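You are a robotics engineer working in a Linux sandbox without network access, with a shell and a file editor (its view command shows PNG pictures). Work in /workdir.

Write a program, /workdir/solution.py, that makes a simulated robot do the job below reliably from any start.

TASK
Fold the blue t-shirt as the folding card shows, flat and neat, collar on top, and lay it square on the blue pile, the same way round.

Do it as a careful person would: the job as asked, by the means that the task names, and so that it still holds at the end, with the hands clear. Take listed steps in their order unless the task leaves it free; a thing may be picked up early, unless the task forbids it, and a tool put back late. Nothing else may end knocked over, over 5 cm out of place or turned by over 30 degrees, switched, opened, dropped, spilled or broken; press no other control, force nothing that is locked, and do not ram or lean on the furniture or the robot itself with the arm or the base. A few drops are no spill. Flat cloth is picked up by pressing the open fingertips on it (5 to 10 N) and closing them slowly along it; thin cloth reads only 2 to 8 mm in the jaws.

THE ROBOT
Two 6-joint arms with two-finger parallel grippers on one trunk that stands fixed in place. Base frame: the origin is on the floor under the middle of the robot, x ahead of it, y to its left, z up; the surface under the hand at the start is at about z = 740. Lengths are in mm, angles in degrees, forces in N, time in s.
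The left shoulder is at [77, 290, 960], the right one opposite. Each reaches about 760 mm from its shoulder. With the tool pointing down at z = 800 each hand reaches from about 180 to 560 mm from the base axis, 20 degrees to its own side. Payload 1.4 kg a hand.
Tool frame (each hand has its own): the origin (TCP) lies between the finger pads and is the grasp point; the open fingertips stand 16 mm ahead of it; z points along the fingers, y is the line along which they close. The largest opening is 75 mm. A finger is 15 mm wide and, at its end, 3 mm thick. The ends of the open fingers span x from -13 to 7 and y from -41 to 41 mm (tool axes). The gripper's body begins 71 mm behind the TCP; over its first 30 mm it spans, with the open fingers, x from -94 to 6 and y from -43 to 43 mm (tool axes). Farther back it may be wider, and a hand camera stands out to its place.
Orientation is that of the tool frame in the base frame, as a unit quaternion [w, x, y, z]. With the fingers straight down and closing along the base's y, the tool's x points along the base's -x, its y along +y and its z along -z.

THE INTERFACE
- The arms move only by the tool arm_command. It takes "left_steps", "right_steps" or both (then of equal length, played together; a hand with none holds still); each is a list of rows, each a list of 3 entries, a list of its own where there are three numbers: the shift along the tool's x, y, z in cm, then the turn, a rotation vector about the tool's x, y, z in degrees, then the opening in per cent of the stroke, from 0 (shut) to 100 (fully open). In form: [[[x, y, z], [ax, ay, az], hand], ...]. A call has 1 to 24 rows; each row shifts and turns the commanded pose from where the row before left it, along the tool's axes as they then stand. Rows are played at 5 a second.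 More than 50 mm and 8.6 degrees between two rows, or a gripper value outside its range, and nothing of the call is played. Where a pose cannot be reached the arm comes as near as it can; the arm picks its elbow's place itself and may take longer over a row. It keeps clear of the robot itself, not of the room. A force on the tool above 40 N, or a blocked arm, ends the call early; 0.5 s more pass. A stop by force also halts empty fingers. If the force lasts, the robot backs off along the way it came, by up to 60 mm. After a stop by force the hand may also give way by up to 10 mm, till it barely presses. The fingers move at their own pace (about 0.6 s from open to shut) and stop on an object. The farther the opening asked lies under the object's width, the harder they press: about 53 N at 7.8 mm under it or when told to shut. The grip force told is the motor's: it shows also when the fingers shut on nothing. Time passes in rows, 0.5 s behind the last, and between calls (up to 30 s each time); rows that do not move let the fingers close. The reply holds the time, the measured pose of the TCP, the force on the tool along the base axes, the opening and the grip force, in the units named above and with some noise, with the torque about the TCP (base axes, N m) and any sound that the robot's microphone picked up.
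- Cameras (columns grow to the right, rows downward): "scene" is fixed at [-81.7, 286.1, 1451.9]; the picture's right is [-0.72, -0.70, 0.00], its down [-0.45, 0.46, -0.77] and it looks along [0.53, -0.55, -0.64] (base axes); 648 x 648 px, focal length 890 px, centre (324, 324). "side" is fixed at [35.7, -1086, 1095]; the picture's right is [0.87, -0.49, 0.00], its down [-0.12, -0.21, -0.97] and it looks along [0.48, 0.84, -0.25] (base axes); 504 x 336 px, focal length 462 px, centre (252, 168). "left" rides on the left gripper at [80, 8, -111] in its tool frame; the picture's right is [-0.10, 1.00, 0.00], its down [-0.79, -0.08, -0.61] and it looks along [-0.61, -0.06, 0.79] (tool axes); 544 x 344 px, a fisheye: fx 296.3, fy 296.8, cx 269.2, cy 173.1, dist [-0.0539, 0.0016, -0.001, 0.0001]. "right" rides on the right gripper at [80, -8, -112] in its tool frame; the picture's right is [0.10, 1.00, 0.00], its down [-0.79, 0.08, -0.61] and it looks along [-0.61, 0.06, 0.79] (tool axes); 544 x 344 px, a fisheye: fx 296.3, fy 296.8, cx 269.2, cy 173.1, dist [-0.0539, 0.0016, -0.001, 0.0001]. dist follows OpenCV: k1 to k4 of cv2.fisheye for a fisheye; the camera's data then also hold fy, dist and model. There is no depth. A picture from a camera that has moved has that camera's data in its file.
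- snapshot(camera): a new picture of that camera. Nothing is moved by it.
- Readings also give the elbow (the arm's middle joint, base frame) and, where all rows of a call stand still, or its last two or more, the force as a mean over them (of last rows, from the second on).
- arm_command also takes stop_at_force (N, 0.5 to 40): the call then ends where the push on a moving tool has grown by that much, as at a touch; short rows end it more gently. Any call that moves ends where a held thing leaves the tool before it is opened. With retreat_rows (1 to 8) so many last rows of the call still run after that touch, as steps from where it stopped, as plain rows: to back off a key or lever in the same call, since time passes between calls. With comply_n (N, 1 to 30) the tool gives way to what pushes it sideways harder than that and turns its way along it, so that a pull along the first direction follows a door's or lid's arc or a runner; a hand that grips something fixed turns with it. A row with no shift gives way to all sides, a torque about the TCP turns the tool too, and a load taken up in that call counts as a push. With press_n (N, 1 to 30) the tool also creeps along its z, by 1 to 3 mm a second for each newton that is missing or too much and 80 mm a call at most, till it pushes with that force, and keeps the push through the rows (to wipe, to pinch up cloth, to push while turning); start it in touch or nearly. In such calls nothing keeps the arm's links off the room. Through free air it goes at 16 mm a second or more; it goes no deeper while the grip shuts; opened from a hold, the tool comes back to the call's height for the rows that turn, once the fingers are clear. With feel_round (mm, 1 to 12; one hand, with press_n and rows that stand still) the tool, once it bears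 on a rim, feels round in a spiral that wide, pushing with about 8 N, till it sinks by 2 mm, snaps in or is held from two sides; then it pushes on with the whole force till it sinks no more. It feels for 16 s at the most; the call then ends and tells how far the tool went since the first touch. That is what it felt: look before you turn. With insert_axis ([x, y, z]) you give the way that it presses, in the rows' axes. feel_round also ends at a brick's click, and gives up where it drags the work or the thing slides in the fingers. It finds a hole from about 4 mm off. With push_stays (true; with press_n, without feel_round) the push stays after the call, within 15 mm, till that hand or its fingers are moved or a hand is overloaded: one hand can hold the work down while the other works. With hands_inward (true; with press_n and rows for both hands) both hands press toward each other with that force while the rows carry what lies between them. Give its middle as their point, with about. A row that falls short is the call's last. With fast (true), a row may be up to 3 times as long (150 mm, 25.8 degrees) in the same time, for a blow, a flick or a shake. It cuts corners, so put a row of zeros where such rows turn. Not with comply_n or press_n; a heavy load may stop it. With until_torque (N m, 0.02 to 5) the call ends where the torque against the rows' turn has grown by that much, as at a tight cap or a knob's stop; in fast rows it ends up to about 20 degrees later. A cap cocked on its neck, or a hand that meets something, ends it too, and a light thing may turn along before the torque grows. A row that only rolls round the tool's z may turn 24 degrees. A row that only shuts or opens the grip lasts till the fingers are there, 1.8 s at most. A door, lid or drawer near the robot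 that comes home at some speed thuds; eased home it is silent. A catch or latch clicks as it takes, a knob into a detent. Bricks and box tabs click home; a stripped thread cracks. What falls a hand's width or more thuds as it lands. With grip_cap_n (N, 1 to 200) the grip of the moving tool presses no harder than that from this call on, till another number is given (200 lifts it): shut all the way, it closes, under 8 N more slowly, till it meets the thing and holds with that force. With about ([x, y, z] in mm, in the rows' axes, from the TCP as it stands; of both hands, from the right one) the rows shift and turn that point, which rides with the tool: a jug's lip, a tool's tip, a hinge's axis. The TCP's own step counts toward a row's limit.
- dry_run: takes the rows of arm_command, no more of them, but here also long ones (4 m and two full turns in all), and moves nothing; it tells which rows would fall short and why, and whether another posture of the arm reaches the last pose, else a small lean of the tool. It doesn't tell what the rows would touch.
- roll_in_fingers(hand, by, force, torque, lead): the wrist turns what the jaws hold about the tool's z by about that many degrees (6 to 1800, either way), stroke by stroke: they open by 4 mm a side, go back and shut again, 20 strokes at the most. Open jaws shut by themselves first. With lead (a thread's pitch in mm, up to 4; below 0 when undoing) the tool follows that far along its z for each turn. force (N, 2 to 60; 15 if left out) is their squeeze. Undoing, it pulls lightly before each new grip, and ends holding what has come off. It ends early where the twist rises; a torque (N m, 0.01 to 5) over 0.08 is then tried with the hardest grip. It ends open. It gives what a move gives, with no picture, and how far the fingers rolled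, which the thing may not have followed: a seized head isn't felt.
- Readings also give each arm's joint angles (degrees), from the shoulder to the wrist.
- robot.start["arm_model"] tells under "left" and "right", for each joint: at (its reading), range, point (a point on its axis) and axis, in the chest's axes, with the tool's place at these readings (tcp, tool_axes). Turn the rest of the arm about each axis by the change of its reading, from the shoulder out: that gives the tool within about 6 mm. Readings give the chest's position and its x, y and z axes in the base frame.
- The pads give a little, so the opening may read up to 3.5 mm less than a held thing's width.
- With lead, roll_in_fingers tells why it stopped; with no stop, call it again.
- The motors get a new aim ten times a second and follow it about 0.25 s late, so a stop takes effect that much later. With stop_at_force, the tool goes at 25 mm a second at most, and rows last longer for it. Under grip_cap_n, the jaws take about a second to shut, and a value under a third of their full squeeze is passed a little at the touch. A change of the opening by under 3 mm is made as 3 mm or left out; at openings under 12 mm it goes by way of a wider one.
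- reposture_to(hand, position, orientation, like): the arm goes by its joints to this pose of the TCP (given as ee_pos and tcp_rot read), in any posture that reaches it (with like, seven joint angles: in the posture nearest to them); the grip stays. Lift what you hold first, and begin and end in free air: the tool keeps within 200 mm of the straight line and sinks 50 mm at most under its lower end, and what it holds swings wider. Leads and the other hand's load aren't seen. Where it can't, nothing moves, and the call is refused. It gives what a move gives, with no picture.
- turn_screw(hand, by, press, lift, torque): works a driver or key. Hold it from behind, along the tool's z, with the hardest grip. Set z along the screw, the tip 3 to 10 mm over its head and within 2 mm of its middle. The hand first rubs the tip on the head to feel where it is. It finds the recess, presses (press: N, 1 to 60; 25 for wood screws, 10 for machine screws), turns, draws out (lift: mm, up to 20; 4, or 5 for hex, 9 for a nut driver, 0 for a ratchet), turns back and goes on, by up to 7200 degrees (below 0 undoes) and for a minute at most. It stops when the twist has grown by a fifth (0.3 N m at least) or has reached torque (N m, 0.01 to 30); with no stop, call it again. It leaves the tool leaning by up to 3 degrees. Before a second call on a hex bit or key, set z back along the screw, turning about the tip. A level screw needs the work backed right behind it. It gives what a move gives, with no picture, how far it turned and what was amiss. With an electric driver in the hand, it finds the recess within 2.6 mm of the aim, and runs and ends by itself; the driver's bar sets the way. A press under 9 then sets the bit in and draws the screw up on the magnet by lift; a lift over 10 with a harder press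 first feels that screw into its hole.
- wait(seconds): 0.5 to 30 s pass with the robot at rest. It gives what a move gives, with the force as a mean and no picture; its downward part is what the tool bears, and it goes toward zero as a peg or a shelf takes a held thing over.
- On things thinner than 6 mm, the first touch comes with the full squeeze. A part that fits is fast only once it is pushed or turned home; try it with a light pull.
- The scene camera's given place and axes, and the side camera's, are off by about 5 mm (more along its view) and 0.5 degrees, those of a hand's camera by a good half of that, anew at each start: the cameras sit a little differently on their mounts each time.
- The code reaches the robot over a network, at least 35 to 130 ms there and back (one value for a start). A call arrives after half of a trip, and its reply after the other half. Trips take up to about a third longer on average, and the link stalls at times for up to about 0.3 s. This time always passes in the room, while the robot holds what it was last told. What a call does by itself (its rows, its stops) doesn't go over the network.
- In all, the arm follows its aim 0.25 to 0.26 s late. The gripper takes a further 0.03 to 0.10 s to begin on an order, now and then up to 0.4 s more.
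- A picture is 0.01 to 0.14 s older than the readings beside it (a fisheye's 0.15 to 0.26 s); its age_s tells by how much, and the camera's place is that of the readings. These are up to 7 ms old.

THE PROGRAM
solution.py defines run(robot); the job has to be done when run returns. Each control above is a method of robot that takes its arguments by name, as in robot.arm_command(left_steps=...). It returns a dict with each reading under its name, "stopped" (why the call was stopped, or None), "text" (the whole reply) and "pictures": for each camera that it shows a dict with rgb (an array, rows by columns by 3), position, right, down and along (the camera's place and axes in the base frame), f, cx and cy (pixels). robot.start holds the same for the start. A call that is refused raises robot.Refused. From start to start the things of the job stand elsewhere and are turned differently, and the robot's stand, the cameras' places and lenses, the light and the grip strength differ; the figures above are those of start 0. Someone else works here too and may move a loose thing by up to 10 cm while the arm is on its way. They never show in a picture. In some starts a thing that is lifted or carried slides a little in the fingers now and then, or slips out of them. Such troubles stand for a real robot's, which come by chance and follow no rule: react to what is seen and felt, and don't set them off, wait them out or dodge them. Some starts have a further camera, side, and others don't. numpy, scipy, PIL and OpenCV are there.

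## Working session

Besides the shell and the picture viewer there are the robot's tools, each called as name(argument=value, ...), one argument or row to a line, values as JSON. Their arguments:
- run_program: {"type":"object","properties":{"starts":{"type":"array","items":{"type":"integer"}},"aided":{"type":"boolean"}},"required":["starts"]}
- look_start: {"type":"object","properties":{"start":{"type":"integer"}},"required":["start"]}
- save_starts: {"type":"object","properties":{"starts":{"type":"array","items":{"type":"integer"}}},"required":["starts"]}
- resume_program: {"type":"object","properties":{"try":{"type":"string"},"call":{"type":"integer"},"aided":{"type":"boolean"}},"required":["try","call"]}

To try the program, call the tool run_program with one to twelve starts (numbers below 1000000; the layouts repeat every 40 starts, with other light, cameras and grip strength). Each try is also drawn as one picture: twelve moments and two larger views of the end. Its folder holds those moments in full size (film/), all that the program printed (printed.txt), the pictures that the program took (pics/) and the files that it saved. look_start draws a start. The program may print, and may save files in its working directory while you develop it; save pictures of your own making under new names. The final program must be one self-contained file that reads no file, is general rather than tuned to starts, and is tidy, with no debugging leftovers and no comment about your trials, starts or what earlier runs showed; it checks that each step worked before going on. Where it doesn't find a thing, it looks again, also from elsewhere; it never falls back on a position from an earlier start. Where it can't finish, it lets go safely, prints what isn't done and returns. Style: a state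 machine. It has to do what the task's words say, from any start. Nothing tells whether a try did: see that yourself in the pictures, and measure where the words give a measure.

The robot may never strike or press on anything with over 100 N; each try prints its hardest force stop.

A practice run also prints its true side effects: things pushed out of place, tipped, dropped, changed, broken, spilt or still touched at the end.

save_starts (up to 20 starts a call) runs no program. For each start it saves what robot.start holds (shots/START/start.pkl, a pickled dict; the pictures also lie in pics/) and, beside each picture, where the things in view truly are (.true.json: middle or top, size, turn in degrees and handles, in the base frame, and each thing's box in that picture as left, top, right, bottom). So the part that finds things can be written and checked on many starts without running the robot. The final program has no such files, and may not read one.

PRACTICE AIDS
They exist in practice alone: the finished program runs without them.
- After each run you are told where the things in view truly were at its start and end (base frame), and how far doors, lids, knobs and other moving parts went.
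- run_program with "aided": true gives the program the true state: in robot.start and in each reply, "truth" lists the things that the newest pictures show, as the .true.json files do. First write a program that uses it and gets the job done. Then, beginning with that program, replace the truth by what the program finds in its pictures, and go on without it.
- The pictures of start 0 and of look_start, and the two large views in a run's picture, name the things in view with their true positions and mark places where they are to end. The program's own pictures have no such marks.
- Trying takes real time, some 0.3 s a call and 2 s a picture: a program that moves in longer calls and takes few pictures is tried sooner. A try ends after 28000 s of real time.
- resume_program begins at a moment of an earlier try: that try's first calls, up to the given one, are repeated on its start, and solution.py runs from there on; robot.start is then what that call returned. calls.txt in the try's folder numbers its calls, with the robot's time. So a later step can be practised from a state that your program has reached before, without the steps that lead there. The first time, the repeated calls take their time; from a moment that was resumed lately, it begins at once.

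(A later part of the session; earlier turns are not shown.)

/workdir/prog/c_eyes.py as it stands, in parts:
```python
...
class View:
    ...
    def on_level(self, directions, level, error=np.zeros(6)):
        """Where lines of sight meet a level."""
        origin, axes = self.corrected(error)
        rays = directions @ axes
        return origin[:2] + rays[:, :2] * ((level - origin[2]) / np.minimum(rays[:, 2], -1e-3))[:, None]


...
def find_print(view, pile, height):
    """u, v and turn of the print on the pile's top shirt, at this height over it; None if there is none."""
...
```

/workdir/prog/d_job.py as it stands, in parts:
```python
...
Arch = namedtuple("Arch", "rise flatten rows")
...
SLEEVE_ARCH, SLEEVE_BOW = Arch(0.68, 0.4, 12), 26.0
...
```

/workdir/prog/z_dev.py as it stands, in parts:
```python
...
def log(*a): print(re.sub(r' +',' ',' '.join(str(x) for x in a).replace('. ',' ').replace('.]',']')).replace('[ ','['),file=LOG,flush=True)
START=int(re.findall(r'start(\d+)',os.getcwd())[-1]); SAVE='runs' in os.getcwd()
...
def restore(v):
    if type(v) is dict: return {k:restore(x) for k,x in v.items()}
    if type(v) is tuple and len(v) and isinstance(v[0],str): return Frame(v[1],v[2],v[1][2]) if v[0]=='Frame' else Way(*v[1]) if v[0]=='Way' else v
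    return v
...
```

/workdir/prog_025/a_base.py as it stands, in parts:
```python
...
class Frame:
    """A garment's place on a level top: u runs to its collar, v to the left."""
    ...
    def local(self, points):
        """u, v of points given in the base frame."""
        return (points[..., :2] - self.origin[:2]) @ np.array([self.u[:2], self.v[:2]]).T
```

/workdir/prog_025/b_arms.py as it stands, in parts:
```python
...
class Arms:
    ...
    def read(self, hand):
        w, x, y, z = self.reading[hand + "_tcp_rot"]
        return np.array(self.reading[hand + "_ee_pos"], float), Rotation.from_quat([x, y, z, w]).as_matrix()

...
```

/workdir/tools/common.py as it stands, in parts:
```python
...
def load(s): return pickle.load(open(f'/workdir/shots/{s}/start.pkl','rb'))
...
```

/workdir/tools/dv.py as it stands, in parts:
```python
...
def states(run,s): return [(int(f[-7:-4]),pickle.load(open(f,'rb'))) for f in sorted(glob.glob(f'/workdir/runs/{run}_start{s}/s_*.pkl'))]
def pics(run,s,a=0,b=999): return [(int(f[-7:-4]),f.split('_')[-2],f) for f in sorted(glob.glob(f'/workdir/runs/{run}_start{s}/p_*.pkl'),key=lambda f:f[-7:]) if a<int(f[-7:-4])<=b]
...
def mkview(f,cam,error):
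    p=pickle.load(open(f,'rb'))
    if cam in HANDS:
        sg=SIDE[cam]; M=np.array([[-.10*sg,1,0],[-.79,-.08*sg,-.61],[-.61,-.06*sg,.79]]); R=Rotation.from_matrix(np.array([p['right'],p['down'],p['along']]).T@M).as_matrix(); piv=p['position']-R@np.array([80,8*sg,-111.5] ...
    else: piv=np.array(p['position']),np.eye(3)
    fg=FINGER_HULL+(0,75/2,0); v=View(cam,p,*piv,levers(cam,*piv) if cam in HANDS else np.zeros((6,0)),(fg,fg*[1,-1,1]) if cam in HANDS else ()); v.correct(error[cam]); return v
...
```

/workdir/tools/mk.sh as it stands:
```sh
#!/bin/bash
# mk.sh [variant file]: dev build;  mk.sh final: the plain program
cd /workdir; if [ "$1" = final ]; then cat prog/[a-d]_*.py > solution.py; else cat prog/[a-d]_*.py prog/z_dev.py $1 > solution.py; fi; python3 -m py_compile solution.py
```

```bash
cd /workdir; sed -n 278,384p prog/d_job.py; cat prog/z_dev.py; cat var/v32.py var/v33.py
```

```text
        raised.cloth &= ~under_shirt
        pile, score = raised.search(folded_outline(), range(-40, 41, 5), aside & (MAP_CELLS[..., 0] < 620))
        if score < 0.45:
            return self.survey
        self.pile = self.fit_pile(views, pile)
        top = TopMap(views)
        self.table_edge = self.front_edge(top.wood)
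        in_front = shirt.local(MAP_CELLS)[..., 0] < 60
        self.free = (top.wood | under_shirt | in_front) & ~TopMap.covered(self.pile.place(folded_outline()), 10)
        return self.draw_near

    def calibrate(self, views, shirt, gates):
        """Learn the joints' and the cameras' errors from the spread shirt.  Gives its frame."""
        x, errors = fit_solid(views, lambda x: shirt_solid(shirt.moved(*x)), (30, 30, 5), UNKNOWN_VIEW, gates, trust=6)
        self.eyes.learn(views, errors)
        return shirt.moved(*x)

    @staticmethod
    def fit_pile(views, guess):
        x = fit_solid(views, lambda x: pile_solid(guess.moved(*x)), (25, 25, 10))[0]
        return Frame(guess(x[0], x[1]), guess.angle + x[2], TABLE + PILE_HEIGHT)

    @staticmethod
    def front_edge(wood):
        """A frame on the table's front edge, with u pointing onto the table."""
        wood = cv2.morphologyEx(wood.astype(np.uint8), cv2.MORPH_OPEN, np.ones((3, 3))) > 0
        columns = np.nonzero(wood.any(0))[0]
        fronts = MAP_CELLS[wood.argmax(0)[columns], columns]
        best = None, -1
        for angle in np.arange(-25, 25.1, 0.5):
            depth = fronts @ toward(angle)[:2]
            support = np.sum(depth < depth.min() + 7)
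            if support > best[1]:
                best = Frame(toward(angle) * (depth.min() + 3), angle), support
        return best[0]

    def inspect_shirt(self):
        """See where the shirt lies and which of its sides are in."""
        attempt = self.attempt("fold the sides in", 14)
        views = self.eyes.overview(self.shirt.origin[0], self.shirt(200, 0)[1] + 40 * (attempt % 3 - 1) * (attempt > 4))
        top = TopMap(views)
        top.cloth &= ~TopMap.covered(self.pile.place(folded_outline()), 40)
        nearby = norm(MAP_CELLS - self.shirt.origin[:2]) < 140
        angles = self.shirt.angle + np.arange(-18, 19, 3)
        matches = {sides: top.search(shirt_outline(sides), angles, nearby) for sides in ((), (1,), (-1,), (1, -1))}
        self.folded = max(matches, key=lambda sides: matches[sides][1])
        guess, score = matches[self.folded]
        if score < 0.45:
            return self.inspect_shirt
        x = fit_solid(views, lambda x: shirt_solid(guess.moved(*x[:3]), self.folded, 92 + x[3:5], 92 + x[5:7]),
                      (20, 15, 4, 10, 10, 10, 10), trust=2)[0]
        self.shirt, self.widths = guess.moved(*x[:3]), {1: 92 + x[3:5], -1: 92 + x[5:7]}
        self.stray = self.stray_point(top)
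        if self.stray is not None:
            return self.tuck_in
        if len(self.folded) < 2:
            return self.fold_side
        self.done("fold the sides in")
        return self.make_room if self.hem_room() < 0 else self.fold_hem

    def stray_point(self, top):
        """u, v of the cloth that sticks out farthest from a folded side, if any does."""
        cloth = cv2.morphologyEx(top.cloth.astype(np.uint8), cv2.MORPH_OPEN, np.ones((3, 3)))
        patch = cv2.connectedComponents(cloth)[1]
        under_strip = TopMap.covered(self.shirt.place(shirt_outline((1, -1))))
        points = self.shirt.local(MAP_CELLS[patch == np.bincount(patch[under_strip & (cloth > 0)]).argmax()])
        points = points[np.isin(np.sign(points[:, 1]), self.folded) & (abs(points[:, 1]) < 280)
                        & (abs(points[:, 0] - SHIRT_LENGTH / 2) < SHIRT_LENGTH / 2 + 40)]
        out = points[abs(points[:, 1]) > mix(103, 118, points[:, 0] / SHIRT_LENGTH)]
        if len(out) < 6:
            return None
        tips = out[abs(out[:, 1]) > abs(out[:, 1]).max() - 8]
        return tips[norm(tips - np.median(tips, 0)).argmin()]

    # ---- Folding

    @staticmethod
    def reach(shirt, u, v):
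        """How far the arm that has farther to go must reach for the point u, v of its own side."""
        return max(norm((shirt(u, side * v) - SHOULDER[HAND_ON[side]])[:2]) for side in (1, -1))

    def strain(self, shirt):
        """By how much folding the sleeves would overstretch an arm, with the shirt in this place."""
        return max(self.reach(shirt, CUFF[0], 235) - 565, self.reach(shirt, CUFF[0], -60) - 655)

    def draw_near(self):
        """Slide the spread shirt over the free table, if it lies too far off to be folded well."""
        shirt, outline = self.shirt, shirt_outline()
        if self.strain(shirt) < 18:
            return self.fold_side
        blocked = ~(self.free | TopMap.covered(shirt.place(outline), 35))

        def cost(goal):
            return max(self.strain(goal), -5) + norm(goal.origin - shirt.origin) / 8 + abs(goal.angle - shirt.angle) / 2

        def fits(goal):
            border = goal.place(outline)
            return (self.table_edge.local(border)[:, 0].min() > 5 and border[:, 0].min() > 170
                    and np.sum(TopMap.covered(border, 35) & blocked) < 12)

        goals = [Frame(shirt.origin + (dx, dy, 0), shirt.angle + angle)
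                 for dx in range(-100, 1, 10) for dy in range(-100, 101, 10) for angle in range(-12, 13, 4)]
        goal = next(filter(fits, sorted(goals, key=cost)), shirt)
        if cost(goal) > cost(shirt) - 8:
            return self.fold_side
        spots = {hand: (30 + max([0] + [NEAREST + 8 - frame(30, 130 * side)[0] for frame in (shirt, goal)]),
                        130 * side, -60 * side) for hand, side in SIDE.items()}


# ======================= development wrapper =======================
import os, sys, pickle, time, traceback
np.set_printoptions(precision=1, suppress=True, linewidth=220)
LOG=open('log.txt','a') if 'runs' in os.getcwd() else sys.stdout
def log(*a): print(re.sub(r' +',' ',' '.join(str(x) for x in a).replace('. ',' ').replace('.]',']')).replace('[ ','['),file=LOG,flush=True)
START=int(re.findall(r'start(\d+)',os.getcwd())[-1]); SAVE='runs' in os.getcwd()
class Spy:
    def __init__(s,robot): s.robot=robot; s.start=robot.start; s.Refused=robot.Refused; s.n=0; s.tag='first'; s.truth={}; s.see(robot.start); s.t0=time.time(); s.time=0
    def see(s,r):
        for t in r.get('truth') or []:
            if 'neck' in t: s.truth['shirt']=t
            elif 'folded' in t['name']: s.truth[int(round((t['centre'][2]-750)/21))]=t
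    def arm_command(s,**k):
        r=s.robot.arm_command(**k); s.n+=1; s.time=r['time_s']; return r
    def snapshot(s,camera,tag=None):
        r=s.robot.snapshot(camera=camera); s.n+=1; s.see(r)
        if SAVE: pickle.dump(dict(r['pictures'][camera],truth=dict(s.truth)),open('p_%s_%s_%03d.pkl'%(tag or s.tag,camera,s.n),'wb'))
        return r
def cloth_in(F,tag):
    t=SPY.truth.get('shirt')
    if not t: return
    f=lambda p:np.r_[F.local(np.array(p,float)),p[2]-F.origin[2]].round().astype(int).tolist()
    log('  T',tag,'own',[f(p) for p in t['own_corners']],'neck',f(t['neck']),'corners',[f(p)[:2] for p in t['corners']],'top',round(t['top_z']-F.origin[2]))
def true_pile():
    t=SPY.truth.get(2); return t and Frame(t['centre'],t['yaw']+90,802)
_play=Arms.play
def play(s,aims):
    who=[f.name for f in traceback.extract_stack()[:-1] if f.name not in('move','<lambda>','play','<dictcomp>','carry','take','take_through')][-1]; hands=list(aims[0]); ok=_play(s,aims); r=s.reading
    o=' #%d %s t%.0f'%(SPY.n,who,r['time_s'])
    for h in hands:
        w=s.way[h]; f=s.felt(h); o+=' | %s %s A%s e%s r%s F%s g%.1f'%(h[0],w.tip.round(),np.round(w.angles),(f.tip-w.tip).round(),(f.angles-w.angles).round(),np.round(r[h+'_ft_force']),s.gap(h))
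    log(o,'' if ok else 'CUT'); return ok
Arms.play=play
_cmd=Spy.arm_command
def cmd(s,**k):
    r=_cmd(s,**k)
    for l in r['text'].split('\n'):
        if 'out of reach' in l or l.startswith('stopped'): log('  !',l[:200])
    return r
Spy.arm_command=cmd
_shift=Hands.edge_shift
def shift(s,hand,*a):
    tag=SPY.tag; SPY.tag='hover'; v=_shift(s,hand,*a); SPY.tag=tag; log('  shift',hand,v); return v
Hands.edge_shift=shift
_search=TopMap.search
def search(s,*a):
    f,sc=_search(s,*a); log('  search',f.origin[:2],round(f.angle),'%.2f'%sc); return f,sc
TopMap.search=search
def hanging(s,tag):
    SPY.snapshot('scene',tag); P=true_pile()
    if P: cloth_in(P,tag); log('  tips',[np.r_[P.local(s.arms.felt(h).tip),s.arms.felt(h).tip[2]-802].round() for h in HANDS])
_take=Job.take_through
def take(s,poses):
    ok=_take(s,poses)
    if SPY.tag=='lay_on_pile': hanging(s,'lay'); f,far=s.landing(); log('  landing',s.pile.local(f.origin),far)
    if SPY.tag=='carry_to_pile': hanging(s,'hang')
    return ok
Job.take_through=take
def report(job,name):
    if name=='survey': log('  errors',*job.eyes.error.values(),'edge',job.table_edge and (job.table_edge.origin[:2],job.table_edge.angle),'strain',job.shirt and round(job.strain(job.shirt)))
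    if name in('survey','inspect_shirt') and job.shirt: log('  shirt',job.shirt.origin[:2],round(job.shirt.angle,1),job.folded,job.widths,getattr(job,'stray',None)); cloth_in(job.shirt,name)
    if name=='inspect_bundle': log('  bundle',job.bundle.origin[:2],round(job.bundle.angle,1),job.size); cloth_in(job.bundle,name)
    P=true_pile()
    if name in('survey','find_pile') and job.pile: log('  pile',job.pile.origin[:2],round(job.pile.angle,1),'ERR',P and (P.local(job.pile.origin),round(job.pile.angle-P.angle,1)))
    if name=='inspect_pile' and job.top: log('  print',job.pile.local(job.top.origin).round(),round(job.top.angle-job.pile.angle,1),'neck',job.pile.local(job.top(PRINT_TO_NECK,0)).round())
    if name=='inspect_pile' and P: cloth_in(P,'FINAL'); log('  piles',[(SPY.truth[k]['centre'],SPY.truth[k]['yaw']) for k in(2,1,0) if k in SPY.truth])
RESUME=None; STOP=None
def variant(): pass
def run(robot):
    global SPY
    SPY=Spy(robot); job=Job(SPY); name='survey'; variant()
    if RESUME:
        run_,call=RESUME[START]; d=pickle.load(open('/workdir/runs/%s_start%d/s_%03d.pkl'%(run_,START,call),'rb')); SPY.n=call; SPY.truth=d['truth']; name=d['name']
        for o,k in((job,'job'),(job.arms,'arms'),(job.eyes,'eyes')): o.__dict__.update(restore(d[k]))
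    try:
        while name:
            if SAVE: pickle.dump(dict(name=name,truth=SPY.truth,job=store(job,'arms','eyes','hands','hold'),arms=store(job.arms,'robot'),eyes=store(job.eyes,'robot','arms')),open('s_%03d.pkl'%SPY.n,'wb'))
            SPY.tag=name; log('==',name,'call',SPY.n,'t%.0f real%.0f'%(SPY.time,time.time()-SPY.t0)); nxt=getattr(job,name)(); report(job,name)
            name=nxt and nxt.__name__
            if STOP and name in STOP.split(): break
    except (GiveUp,robot.Refused) as reason: log('GIVEUP',reason); job.hands.let_go()
    except Exception: log('CRASH',traceback.format_exc())
    job.arms.travel({hand:job.arms.parked(hand) for hand in HANDS}); log('END t%.0f real%.0f'%(SPY.time,time.time()-SPY.t0),job.left_to_do)
    for c in('scene','side'):
        if c in robot.start['pictures']: SPY.snapshot(c,'end')
def store(o,*skip):
    f=lambda v:('Frame',v.origin,v.angle) if isinstance(v,Frame) else ('Way',tuple(v)) if isinstance(v,Way) else {k:f(x) for k,x in v.items()} if type(v) is dict else v
    return {k:f(v) for k,v in o.__dict__.items() if k not in skip}
def restore(v):
    if type(v) is dict: return {k:restore(x) for k,x in v.items()}
    if type(v) is tuple and len(v) and isinstance(v[0],str): return Frame(v[1],v[2],v[1][2]) if v[0]=='Frame' else Way(*v[1]) if v[0]=='Way' else v
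    return v
_pinch=Hands.pinch
def pinch(s,grips,stuff,*a):
    _let=s.let_go
    def shots():
        if len(grips)>1:
            for h in grips: SPY.snapshot(h,'held')
    s.let_go=lambda *a:(shots(),_let(*a))
    try: r=_pinch(s,grips,stuff,*a)
    finally: del s.let_go
    if r: shots()
    return r
Hands.pinch=pinch
PLAN={22:1,9:0,16:2,13:1,33:0,10:2,11:0,12:1,18:2,19:0,26:1,27:2}
def variant():
    global SQUARE
    a=PLAN[START%40]; log('VARIANT',a); SQUARE=7
    if a: SQ.update(yaw=0,at=60)
    if a==2: SQ.update(force=11)
STOP='fold_hem make_room tuck_in'
SETS={1:(66,40,.68),2:(66,58,.68)}
def variant():
    global CREASE,SLEEVE_BOW,SLEEVE_ARCH
    c,SLEEVE_BOW,r=k=SETS[START//40]; log('VARIANT',*k); SLEEVE_ARCH=Arch(r,.4,12)
    CREASE={1:((0,c),(400,91)),-1:((0,c+2),(400,93))}
```

```bash
cd /workdir; cat tools/dv.py tools/top.py tools/seq.sh tools/lay.sh tools/sides.sh; ls runs | tail -15; ls runs/032_start* -d
```

```text
# helpers to rebuild Views from a dev run
import sys,time; sys.path.insert(0,'/workdir/tools'); from common import *
exec(''.join(open(f'/workdir/prog/{n}.py').read() for n in('a_base','b_arms','c_eyes','d_job')))
_z=open('/workdir/prog/z_dev.py').read(); exec(_z[_z.index('def restore'):])
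def states(run,s): return [(int(f[-7:-4]),pickle.load(open(f,'rb'))) for f in sorted(glob.glob(f'/workdir/runs/{run}_start{s}/s_*.pkl'))]
def pics(run,s,a=0,b=999): return [(int(f[-7:-4]),f.split('_')[-2],f) for f in sorted(glob.glob(f'/workdir/runs/{run}_start{s}/p_*.pkl'),key=lambda f:f[-7:]) if a<int(f[-7:-4])<=b]
def levers(h,tcp,R):
    J=Posture(h,tcp+R@FINGERTIP,hand_angles(R),np.zeros(6)).jacobian(); return np.vstack([R.T@J[3:],R.T@np.radians(J[:3])])
def mkview(f,cam,error):
    p=pickle.load(open(f,'rb'))
    if cam in HANDS:
        sg=SIDE[cam]; M=np.array([[-.10*sg,1,0],[-.79,-.08*sg,-.61],[-.61,-.06*sg,.79]]); R=Rotation.from_matrix(np.array([p['right'],p['down'],p['along']]).T@M).as_matrix(); piv=p['position']-R@np.array([80,8*sg,-111.5]),R
    else: piv=np.array(p['position']),np.eye(3)
    fg=FINGER_HULL+(0,75/2,0); v=View(cam,p,*piv,levers(cam,*piv) if cam in HANDS else np.zeros((6,0)),(fg,fg*[1,-1,1]) if cam in HANDS else ()); v.correct(error[cam]); return v
COL={'left':(0,0,255),'right':(0,200,0),'scene':(255,0,255)}
def plan(views,F,level,polys=(),R=(-40,490,-280,280),k=1.):
    im=np.full((int((R[1]-R[0])*k),int((R[3]-R[2])*k),3),255,np.uint8); px=lambda q:np.c_[(R[3]-q[:,1])*k,(R[1]-q[:,0])*k].round().astype(np.int32)
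    for p in polys: cv2.polylines(im,[px(F.local(p))],1,(170,170,170))
    for v in views:
        for x,y in px(F.local(v.on_level(v.rim,level))):
            if 0<=y<im.shape[0] and 0<=x<im.shape[1]: im[y,x]=COL[v.camera]
    t=views[0].lens['truth'].get('shirt')
    if t:
        for p in px(F.local(np.array(t['corners']+[t['neck']]))): cv2.drawMarker(im,tuple(map(int,p)),(0,0,0),cv2.MARKER_CROSS,7)
    return im
def shot(v,H):
    im=v.lens['rgb'][:,:,::-1]; im=im[::-1,::-1] if v.camera in HANDS else im
    return cv2.resize(np.ascontiguousarray(im),(im.shape[1]*H//im.shape[0],H),interpolation=cv2.INTER_AREA)
def grid(rows,out):
    rows=[np.hstack([np.pad(i,((0,max(j.shape[0] for j in r)-i.shape[0]),(0,0),(0,0))) for i in r]) for r in rows]; w=max(r.shape[1] for r in rows)
    cv2.imwrite(out,np.vstack([np.pad(r,((0,0),(0,w-r.shape[1]),(0,0))) for r in rows]))
def overlay(v,pts,H=344,gain=True):
    im=v.lens['rgb'][:,:,::-1].astype(np.float32); im=np.ascontiguousarray(np.clip(im*(min(2.5,200/np.percentile(im.max(2),85)) if gain else 1),0,255).astype(np.uint8))
    c=dict(v.lens,position=v.origin,right=v.axes[0],down=v.axes[1],along=v.axes[2])
    for u in proj(c,pts):
        if abs(u).max()<2000: cv2.circle(im,tuple(int(round(x)) for x in u),1,(0,255,255),-1)
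    if len(v.rim):
        for u in proj(c,v.origin+v.rim@v.axes*100).round().astype(int):
            if 0<=u[1]<im.shape[0] and 0<=u[0]<im.shape[1]: im[u[1],u[0]]=(0,0,255)
    im=im[::-1,::-1] if v.camera in HANDS else im
    return cv2.resize(np.ascontiguousarray(im),(im.shape[1]*H//im.shape[0],H),interpolation=cv2.INTER_AREA)
def dense(poly,z,step=10):
    return np.array([np.r_[mix(a,b,s),z] for a,b in zip(poly,np.roll(poly,-1,0)) for s in shares(int(norm(b-a)/step)+1)])
# top.py out run:start[:k] ... : rectified views of the laid shirt (right half from the 2nd hand view, left half from the first)
import sys; sys.path.insert(0,'/workdir/tools'); from dv import *
ims=[]; K=float(os.environ.get('K',1.0)); N=int(os.environ.get('N',4))
for a in sys.argv[2:]:
    run,s,k=(a.split(':')+['-1'])[:3]; st=states(run,s); idx=[i for i,x in enumerate(st) if x[1]['name']=='inspect_pile']
    if not idx or int(k)>=len(idx): continue
    i=idx[int(k)]; n,d=st[i]; J=restore(d['job']); err=restore(d['eyes'])['error']; P=J['pile']
    vs=[mkview(f,c,err) for _,c,f in pics(run,s,n,st[i+1][0] if i+1<len(st) else 999) if 'inspect_pile' in f and c in HANDS][:2]
    uu,vv=np.meshgrid(np.arange(150,-150,-1/K),np.arange(140,-140,-1/K),indexing='ij'); cells=P.place(np.dstack([uu,vv])); acc=[]
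    for v in vs:
        px=v.pixels(np.dstack([cells,np.full(uu.shape,P.origin[2]+15)])); im=cv2.remap(v.lens['rgb'][:,:,::-1].copy(),px[...,0],px[...,1],cv2.INTER_CUBIC).astype(np.float32)
        acc.append((np.clip(im*min(2.5,205/np.percentile(im.max(2),85)),0,255),v.sample(v.shown,cells,P.origin[2]+15),P.local(v.origin)[1]))
    acc.sort(key=lambda t:-t[2]); useL=np.where(acc[0][1]&acc[1][1],vv>0,acc[0][1]); im=np.ascontiguousarray(np.where(useL[...,None],acc[0][0],acc[1][0]).astype(np.uint8))
    px=lambda q:np.c_[(140-q[:,1])*K,(150-q[:,0])*K].round().astype(np.int32)
    T=vs[-1].lens['truth']; B=Frame(T[2]['centre'],T[2]['yaw']+90) if 2 in T else P
    cv2.polylines(im,[px(P.local(B.place(np.array([(-114.5,-94.5),(114.5,-94.5),(114.5,94.5),(-114.5,94.5)]))))],1,(0,255,255))
    if 'shirt' in T:
        for p in px(P.local(np.array(T['shirt']['corners']+[T['shirt']['neck']]))): cv2.drawMarker(im,tuple(map(int,p)),(0,0,255),cv2.MARKER_CROSS,7)
    cv2.putText(im,a,(3,13),0,.45,(0,0,0),1); ims.append(im)
grid([ims[i:i+N] for i in range(0,len(ims),N)],sys.argv[1])
#!/bin/bash
# seq.sh run : the states of each try
cd /workdir; for d in $(ls -d runs/$1_start* | sort -t t -k3 -n); do s=${d##*start}; echo "$s $(grep VARIANT $d/log.txt | cut -c9-): $(grep '^==' $d/log.txt | awk '{print $2}' | grep -v -E 'inspect_(shirt|bundle)|survey|draw_near|find_pile|pick_up|carry_to' | sed 's/fold_//;s/_bundle//;s/_on_pile//;s/inspect_pile/ip/' | uniq -c | awk '{printf "%s%s ",$2,($1>1?"x"$1:"")}') $(grep -E 'GIVEUP|CRASH' $d/log.txt) [$(grep -c '^ !' $d/log.txt)!] $(grep 'T FINAL' $d/log.txt | tail -1 | cut -c10- | sed 's/own.*neck/neck/;s/, / /g')"; done
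#!/bin/bash
cd /workdir; for d in $(ls -d runs/$1_start* | sort -t t -k3 -n); do s=${d##*start}; l=$d/log.txt; echo "$s size $(grep '^ bundle' $l | tail -1 | sed 's/.*\[/[/') ERR $(grep '^ pile ' $l | tail -1 | sed 's/.*ERR//;s/array//;s/np.float64//;s/[(),]//g') tips $(grep '^ tips' $l | tail -1 | sed 's/tips//;s/array//g;s/[(),.]//g')"; grep -E 'T (lay|FINAL)|^ print' $l | sed 's/own.*neck/neck/;s/, / /g;s/corners//' | cut -c1-110 | awk '/print/{p=$0;next}{print "   "$0, p; p=""}' | head -${2:-9}; done
#!/bin/bash
cd /workdir; for r in $@; do for d in runs/${r}_start*; do l=$d/log.txt; s=${d##*start}; echo "$(grep VARIANT $l | cut -c9- | tr ' ' /) L$((s%40)) $s $(grep '^ shirt' $l | tail -1 | sed 's/.*{//;s/array//g;s/[(),}]//g;s/-\?1://g;s/\.[0-9]*//g') $(grep 'T inspect_shirt' $l | tail -1 | sed 's/.*own //;s/ neck.*top/ top/;s/, / /g')"; done; done | sort -k1,1 -s
032_start27
032_start33
032_start9
033_start106
033_start108
033_start113
033_start118
033_start50
033_start51
033_start66
033_start68
033_start73
033_start78
033_start90
033_start91
runs/032_start10
runs/032_start11
runs/032_start12
runs/032_start13
runs/032_start16
runs/032_start18
runs/032_start19
runs/032_start22
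runs/032_start26
runs/032_start27
runs/032_start33
runs/032_start9
```

```bash
cd /workdir; cp -r prog prog_033; tools/seq.sh 032; python3 tools/top.py v/t32b.png 032:9 032:10 032:11 032:12 032:13 032:16 032:18 032:19 032:22 032:26 032:27 032:33
```

```text
9 0: sidex2 make_room hem turnx3 lay ip square_up ip square_up ip square_up ip   [0!] neck [79 2 2] corners [[-117 -66] [69 -87] [67 75] [-117 90]] top 42
10 2: sidex2 make_room hem turnx3 lay ip square_up ip square_up ip   [0!] neck [89 2 2] corners [[-122 -79] [58 -116] [80 93] [-111 76]] top 39
11 0: sidex2 make_room hem turnx4 lay ip square_up ip square_up ip   [0!] neck [94 14 2] corners [[-98 -86] [89 -86] [77 95] [-125 76]] top 48
12 1: sidex2 hem turnx3 lay ip   [0!] neck [85 -8 2] corners [[-118 -75] [73 -109] [83 83] [-113 76]] top 41
13 1: sidex2 hem turnx3 lay ip square_up ip square_up ip square_up ip   [0!] neck [104 10 2] corners [[109 -68] [94 104] [-107 87] [-105 -66]] top 38
16 2: sidex2 hemx2 turnx3 lay ip square_up ip square_up ip   [0!] neck [95 0 3] corners [[92 -79] [98 67] [-96 80] [-92 -72]] top 42
18 2: sidex2 hem turnx3 lay ip square_up ip   [0!] neck [93 -4 2] corners [[-105 -71] [76 -101] [82 94] [-111 67]] top 41
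19 0: sidex2 hem turnx3 lay ip square_up ip   [0!] neck [92 -11 2] corners [[-114 -79] [70 -120] [87 80] [-106 76]] top 38
22 1: sidex2 hemx3 turnx3 lay ip square_up ip square_up ip square_up ip   [0!] neck [61 -27 2] corners [[85 -78] [55 109] [-102 74] [-122 -76]] top 57
26 1: sidex2 make_room hemx2 turnx3 lay ip square_up ip square_up ip   [0!] neck [109 -18 2] corners [[-104 -87] [88 -111] [108 80] [-93 93]] top 35
27 2: sidex2 hem turnx3 lay ip square_up ip square_up ip square_up ip   [0!] neck [101 -13 2] corners [[92 -94] [97 76] [-108 87] [-109 -73]] top 40
33 0: sidex2 tuck_in make_room hemx2 turnx3 lay ip square_up ip square_up ip square_up ip   [0!] neck [115 -8 2] corners [[-106 -92] [94 -106] [104 99] [-110 91]] top 41
```

View /workdir/v/t32b.png

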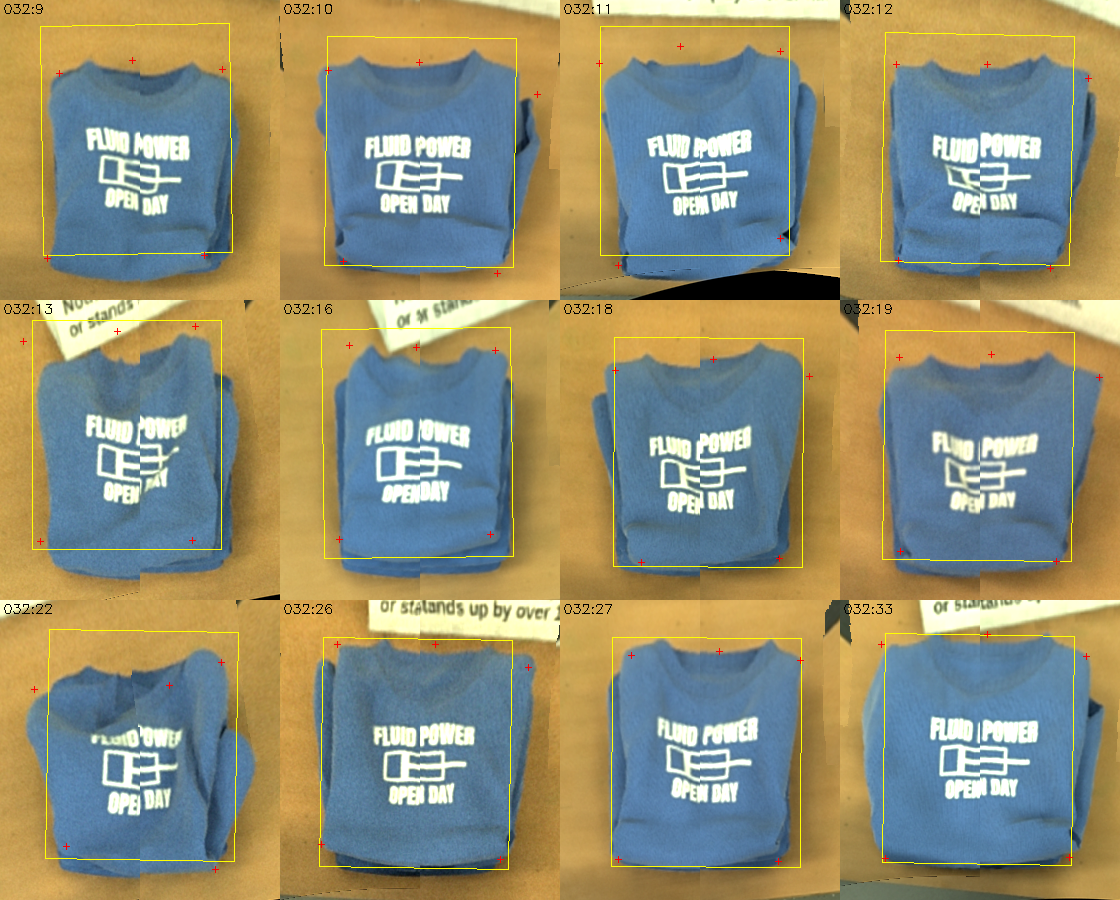

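```bash
cd /workdir; cat > tools/t38.py <<'E'
import sys; sys.path.insert(0,'/workdir/tools'); from dv import *
rows=[]
for run in sys.argv[1:]:
  for dname in sorted(glob.glob(f'/workdir/runs/{run}_start*')):
    s=dname.split('start')[-1]; st=states(run,s); fp=[i for i,x in enumerate(st) if x[1]['name']=='find_pile']
    idx=[i for i,x in enumerate(st) if x[1]['name']=='inspect_pile']
    if not idx: continue
    def views(i,tag):
        n,d=st[i]; err=restore(d['eyes'])['error']
        return [mkview(f,c,err) for _,c,f in pics(run,s,n,st[i+1][0] if i+1<len(st) else 999) if tag in f][:3]
    before=views(fp[-1],'find_pile')
    for k,i in enumerate(idx):
        P=restore(st[i][1]['job'])['pile']; after=views(i,'inspect_pile'); T=after[-1].lens['truth']
        if 2 not in T or 'shirt' not in T: continue
        B=Frame(T[2]['centre'],T[2]['yaw']+90); c=B.local(np.array(T['shirt']['corners'])); nk=B.local(np.array(T['shirt']['neck']))
        rows.append(dict(id=f'{run}:{s}:{k}',P=(P.origin,P.angle),corners=c,neck=nk,T=T,
            before=[(P.local(v.origin),v.origin[2]-802,P.local(v.on_level(v.rim,796)),find_print(v,P,0)) for v in before],
            after=[(P.local(v.origin),v.origin[2]-802,P.local(v.on_level(v.rim,796)),find_print(v,P,20)) for v in after]))
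pickle.dump(rows,open('/workdir/v/sil.pkl','wb')); print(len(rows)); print(rows[0]['T']['shirt']); print(rows[0]['T'][2])
for b,a in zip(rows[0]['before'],rows[0]['after']): print(b[0].round(),round(b[1]),a[0].round(),round(a[1]),b[3],a[3])
E
time python3 tools/t38.py 025 031 032
```

```text
93
{'name': 'blue t-shirt', 'centre': [289.0, -441.0, 818.0], 'corners': [[208.0, -517.0, 829.0], [411.0, -510.0, 812.0], [387.0, -340.0, 808.0], [189.0, -377.0, 825.0]], 'top_z': 842.0, 'own_corners': [[352.0, -392.0, 815.0], [352.0, -497.0, 819.0], [335.0, -375.0, 824.0], [351.0, -480.0, 825.0]], 'lies_open': 0.25, 'neck': [402.0, -420.0, 804.0]}
{'name': 'folded blue t-shirt', 'centre': [312.0, -438.0, 792.0], 'size': [189.0, 229.0, 21.0], 'yaw': -84.0, 'tilt': 0, 'foot_top_z': [782.0, 802.0]}
[-324.  757.] 655 [-324.  757.] 655 [-25.7  11.6  -1. ] [-18.3 -11.5  -1. ]
[-138.   56.] 314 [-140.   53.] 318 [-21.1  -1.1   1. ] [-19.3   6.3   2. ]
[-148.  -54.] 316 [-149.  -58.] 316 [-21.4   1.1   0. ] [-16.    2.4  -1. ]
real	0m32.892s
user	0m20.256s
sys	0m1.721s
```

```bash
cd /workdir; cat > tools/t39.py <<'E'
import pickle,numpy as np,cv2,sys
rows=pickle.load(open('/workdir/v/sil.pkl','rb')); ims=[]
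for r in rows:
    if not (r['id'].startswith('032') and r['id'].endswith(':0')): continue
    im=np.full((320,300,3),255,np.uint8)
    for key,cols in(('before',[None,(200,200,255),(180,240,180)]),('after',[None,(0,0,255),(0,150,0)])):
        for (o,h,p,pr),c in zip(r[key],cols):
            if c is None: continue
            for u,v in p:
                x,y=int(150-v),int(170-u)
                if 0<=x<300 and 0<=y<320: im[y,x]=c
    for u,v in np.vstack([r['corners'],r['neck']]): cv2.drawMarker(im,(int(150-v),int(170-u)),(0,0,0),cv2.MARKER_CROSS,7)
    cv2.putText(im,r['id'],(100,170),0,.45,(0,0,0),1); ims.append(im)
cv2.imwrite('/workdir/v/sil.png',np.vstack([np.hstack(ims[i:i+4]) for i in range(0,12,4)]))
E
python3 tools/t39.py
```

```text
(no output)
```

View /workdir/v/sil.png

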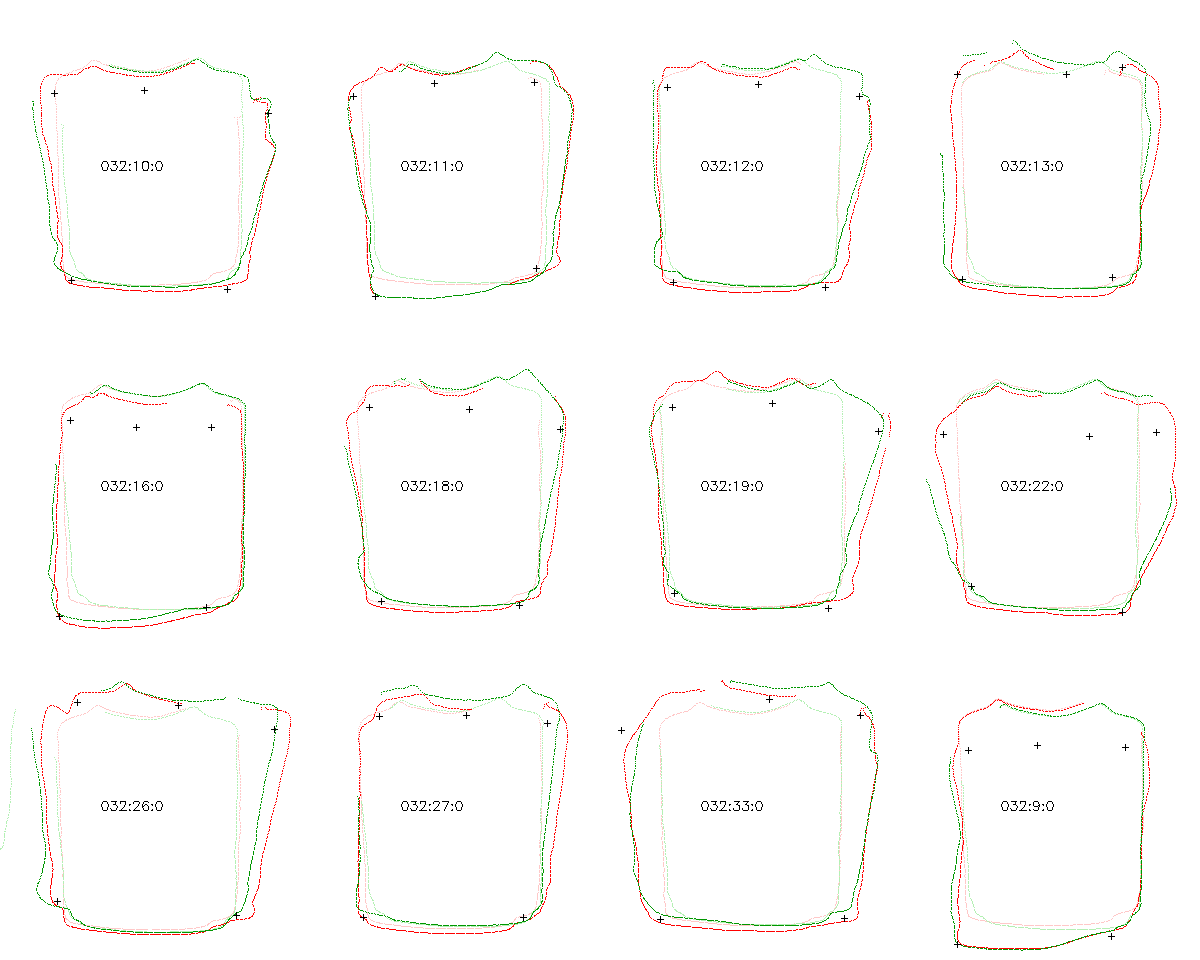

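```bash
cd /workdir; cat > tools/t40.py <<'E'
import pickle,numpy as np,sys,re
rows=pickle.load(open('/workdir/v/sil.pkl','rb')); np.set_printoptions(precision=0,suppress=True,linewidth=200)
def ext(p,side,a,b):
    q=p[(p[:,0]>a)&(p[:,0]<b)&(p[:,1]*side>55)&(p[:,1]*side<160)][:,1]*side
    return np.percentile(q,85) if len(q)>5 else np.nan
for r in rows:
    if not r['id'].endswith(':0'): continue
    run,s,k=r['id'].split(':'); L=open(f'/workdir/runs/{run}_start{s}/log.txt').read()
    bun=re.findall(r' bundle .*(\[[^\]]*\])',L)[-1]; w=re.findall(r'\n shirt .*\{(.*)\}',L)[-1]; w=[round(float(x)) for x in re.findall(r'(?<![-\d.])\d\d+\.?\d*',w)]
    o=[]
    for a,b in((25,90),(-95,-60)):
        o.append([ext(r['after'][i][2],sd,a,b) for i,sd in((1,1),(2,-1))]+[ext(r['before'][i][2],sd,a,b) for i,sd in((1,1),(2,-1))])
    o=np.array(o); c=r['corners']; far=c[c[:,0]>0]; far=far[np.argsort(-far[:,1])]
    print(r['id'][:-2].ljust(7),'strip',w,'bun',re.sub(r'\.\d','',bun),'far',o[0,:2],'pile',o[0,2:],'W %.0f'%o[0,:2].sum(),'near',o[1,:2],'T',far[:,1],'neck',r['neck'])
E
python3 tools/t40.py
```

```text
025:0   strip [78, 76, 72, 82] bun [234 160 161 ] far [ 89. 111.] pile [89. 97.] W 200 near [82. 96.] T [ 90. -82.] neck [91.  8.]
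025:17  strip [83, 83, 71, 87] bun [220 173 175] far [ 89. 121.] pile [90. 96.] W 210 near [84. 94.] T [  82. -108.] neck [83. -9.]
025:23  strip [81, 78, 90, 80] bun [230 178 173] far [ 98. 125.] pile [91. 93.] W 223 near [ 88. 100.] T [  65. -115.] neck [101. -17.]
025:24  strip [84, 86, 83, 78] bun [227 174 158] far [ 94. 104.] pile [93. 90.] W 198 near [89. 91.] T [ 87. -93.] neck [90.  8.]
025:25  strip [77, 74, 70, 85] bun [223 163 164] far [97. 97.] pile [89. 96.] W 194 near [85. 95.] T [ 96. -83.] neck [82.  6.]
025:28  strip [88, 83, 95, 85] bun [232 183 182] far [103. 119.] pile [90. 93.] W 222 near [ 97. 104.] T [  80. -101.] neck [ 99. -11.]
025:29  strip [79, 83, 80, 85] bun [238 170 171] far [ 90. 124.] pile [91. 91.] W 214 near [88. 96.] T [  73. -117.] neck [102. -18.]
025:3   strip [79, 81, 80, 90] bun [218 180 173] far [94. 95.] pile [90. 90.] W 189 near [87. 89.] T [ 85. -94.] neck [91. -6.]
025:34  strip [82, 83, 79, 86] bun [216 172 177] far [ 94. 104.] pile [90. 95.] W 198 near [87. 95.] T [ 83. -88.] neck [85. -8.]
025:38  strip [106, 81, 112, 65] bun [224 181 203 ] far [115. 127.] pile [90. 93.] W 242 near [108.  98.] T [ 114. -120.] neck [ 99. -25.]
025:4   strip [90, 81, 83, 73] bun [231 174 168] far [100. 107.] pile [92. 89.] W 207 near [96. 88.] T [ 81. -94.] neck [90.  6.]
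025:7   strip [82, 80, 73, 88] bun [219 174 170 ] far [118.  97.] pile [91. 96.] W 216 near [108.  95.] T [114. -64.] neck [79. 23.]
031:1   strip [100, 86, 100, 75] bun [225 185 172 ] far [108. 106.] pile [92. 92.] W 214 near [107.  91.] T [ 70. -89.] neck [92.  1.]
031:14  strip [87, 83, 85, 80] bun [214 175 164] far [121. 116.] pile [92. 93.] W 237 near [95. 93.] T [  94. -102.] neck [100. -21.]
031:20  strip [89, 80, 86, 83] bun [218 178 177] far [90. 95.] pile [93. 92.] W 185 near [95. 96.] T [] neck [-12.   9.]
031:31  strip [81, 79, 80, 87] bun [220 173 172] far [ 94. 128.] pile [90. 94.] W 223 near [94. 92.] T [  85. -118.] neck [80. -2.]
031:33  strip [96, 81, 98, 79] bun [229 191 171] far [117. 120.] pile [92. 91.] W 237 near [101. 114.] T [111. -87.] neck [72. 24.]
031:42  strip [85, 86, 83, 92] bun [216 176 181] far [101. 119.] pile [90. 89.] W 221 near [102.  87.] T [  98. -111.] neck [ 77. -12.]
031:48  strip [92, 87, 90, 95] bun [225 187 186] far [108. 127.] pile [90. 95.] W 235 near [ 99. 104.] T [  86. -112.] neck [ 80. -12.]
031:5   strip [86, 90, 78, 92] bun [215 182 175] far [ 93. 109.] pile [93. 92.] W 202 near [102.  88.] T [  66. -110.] neck [ 69. -21.]
031:55  strip [92, 94, 95, 89] bun [223 195 184] far [116. 109.] pile [90. 92.] W 226 near [105.  97.] T [113. -86.] neck [91. 15.]
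031:62  strip [88, 88, 82, 90] bun [217 187 177] far [ 89. 107.] pile [92. 92.] W 196 near [98. 96.] T [ 52. -88.] neck [57.  0.]
031:72  strip [85, 80, 82, 82] bun [224 182 161] far [110.  98.] pile [88. 94.] W 207 near [107.  95.] T [112. -55.] neck [81. 24.]
031:75  strip [83, 79, 81, 82] bun [229 177 158] far [102.  94.] pile [151.  93.] W 196 near [89. 94.] T [105. -74.] neck [90. 17.]
032:10  strip [92, 78, 76, 96] bun [219 182 182] far [110. 121.] pile [95. 93.] W 231 near [92. 99.] T [  95. -119.] neck [79.  5.]
032:11  strip [95, 81, 92, 81] bun [224 184 173] far [101. 121.] pile [ 89. 100.] W 222 near [ 83. 104.] T [ 97. -84.] neck [87. 16.]
032:12  strip [86, 80, 84, 83] bun [219 181 175] far [ 93. 120.] pile [91. 91.] W 213 near [89. 91.] T [  83. -109.] neck [85. -8.]
032:13  strip [85, 81, 83, 84] bun [223 170 163] far [ 99. 100.] pile [89. 92.] W 199 near [98. 92.] T [ 93. -72.] neck [ 95. -17.]
032:16  strip [80, 75, 70, 88] bun [224 173 154] far [90. 96.] pile [88. 95.] W 186 near [96. 94.] T [ 79. -62.] neck [62. 13.]
032:18  strip [77, 87, 62, 81] bun [221 166 169] far [102. 113.] pile [93. 92.] W 215 near [86. 90.] T [  80. -110.] neck [ 81. -20.]
032:19  strip [75, 82, 81, 85] bun [221 180 170 ] far [ 98. 133.] pile [90. 94.] W 231 near [88. 96.] T [  77. -129.] neck [ 86. -22.]
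032:22  strip [76, 86, 64, 95] bun [223 167 178 ] far [114.  nan] pile [94. 88.] W nan near [94. 98.] T [ 107. -107.] neck [ 54. -40.]
032:26  strip [96, 93, 98, 91] bun [220 193 188] far [109. 125.] pile [92. 87.] W 234 near [100.  99.] T [  73. -125.] neck [104. -28.]
032:27  strip [82, 77, 83, 84] bun [223 186 179] far [ 91. 107.] pile [91. 93.] W 197 near [92. 93.] T [ 70. -97.] neck [ 94. -16.]
032:33  strip [89, 95, 94, 79] bun [225 190 192] far [126. 127.] pile [90. 92.] W 253 near [112. 109.] T [ 128. -111.] neck [111. -20.]
032:9   strip [82, 80, 85, 82] bun [222 181 169] far [97. 94.] pile [91. 93.] W 191 near [92. 92.] T [ 81. -76.] neck [64. 13.]
```

```bash
cd /workdir; cat > var/v34.py <<'E'
STOP='fold_hem make_room tuck_in'
SETS={3:(57,40,.68),4:(48,40,.68)}
def variant():
    global CREASE,SLEEVE_BOW,SLEEVE_ARCH
    c,SLEEVE_BOW,r=k=SETS[START//40]; log('VARIANT',*k); SLEEVE_ARCH=Arch(r,.4,12)
    CREASE={1:((0,c),(400,91)),-1:((0,c+2),(400,93))}
E
tools/mk.sh var/v34.py; tools/sides.sh 033
```

```text
66/40/0.68 L10 50  [77 83]  [66 86 ] None [[13 -63 14] [9 63 18] [350 -54 32] [361 62 13]] top 36
66/40/0.68 L11 51  [85 84]  [79 85] None [[16 -75 10] [11 70 15] [361 -59 13] [355 71 11]] top 29
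66/40/0.68 L26 66  [88 86]  [83 88] None [[19 -82 10] [9 66 8] [356 -64 13] [356 52 14]] top 27
66/40/0.68 L28 68  [79 82]  [74 89] None [[17 -67 16] [13 65 13] [359 -72 18] [365 47 21]] top 29
66/40/0.68 L33 73  [88 84]  [95  94] None [[4 -84 8] [9 71 9] [357 -66 12] [343 17 21]] top 30
66/40/0.68 L38 78  [90 81]  [85 87] None [[18 -83 8] [12 62 8] [351 -78 21] [366 50 9]] top 28
66/58/0.68 L26 106  [91 87]  [93 84 ] None [[8 -80 8] [12 73 7] [365 -45 15] [359 29 21]] top 38
66/58/0.68 L28 108  [79 92]  [67 89] None [[18 -67 11] [12 64 15] [361 -64 14] [364 56 8]] top 29
66/58/0.68 L33 113  [84 82]  [93 82] [41 116] [[4 -73 7] [22 100 19] [349 -60 16] [355 41 9]] top 36
66/58/0.68 L38 118  [83 83]  [88 94] None [[14 -89 8] [19 60 9] [354 -85 18] [365 27 15]] top 28
66/58/0.68 L10 90  [79  80]  [83 86] None [[8 -67 7] [9 72 13] [349 -68 22] [340 57 10]] top 30
66/58/0.68 L11 91  [87 74]  [83 92 ] None [[14 -63 7] [-3 65 8] [339 -70 16] [357 54 22]] top 36
```

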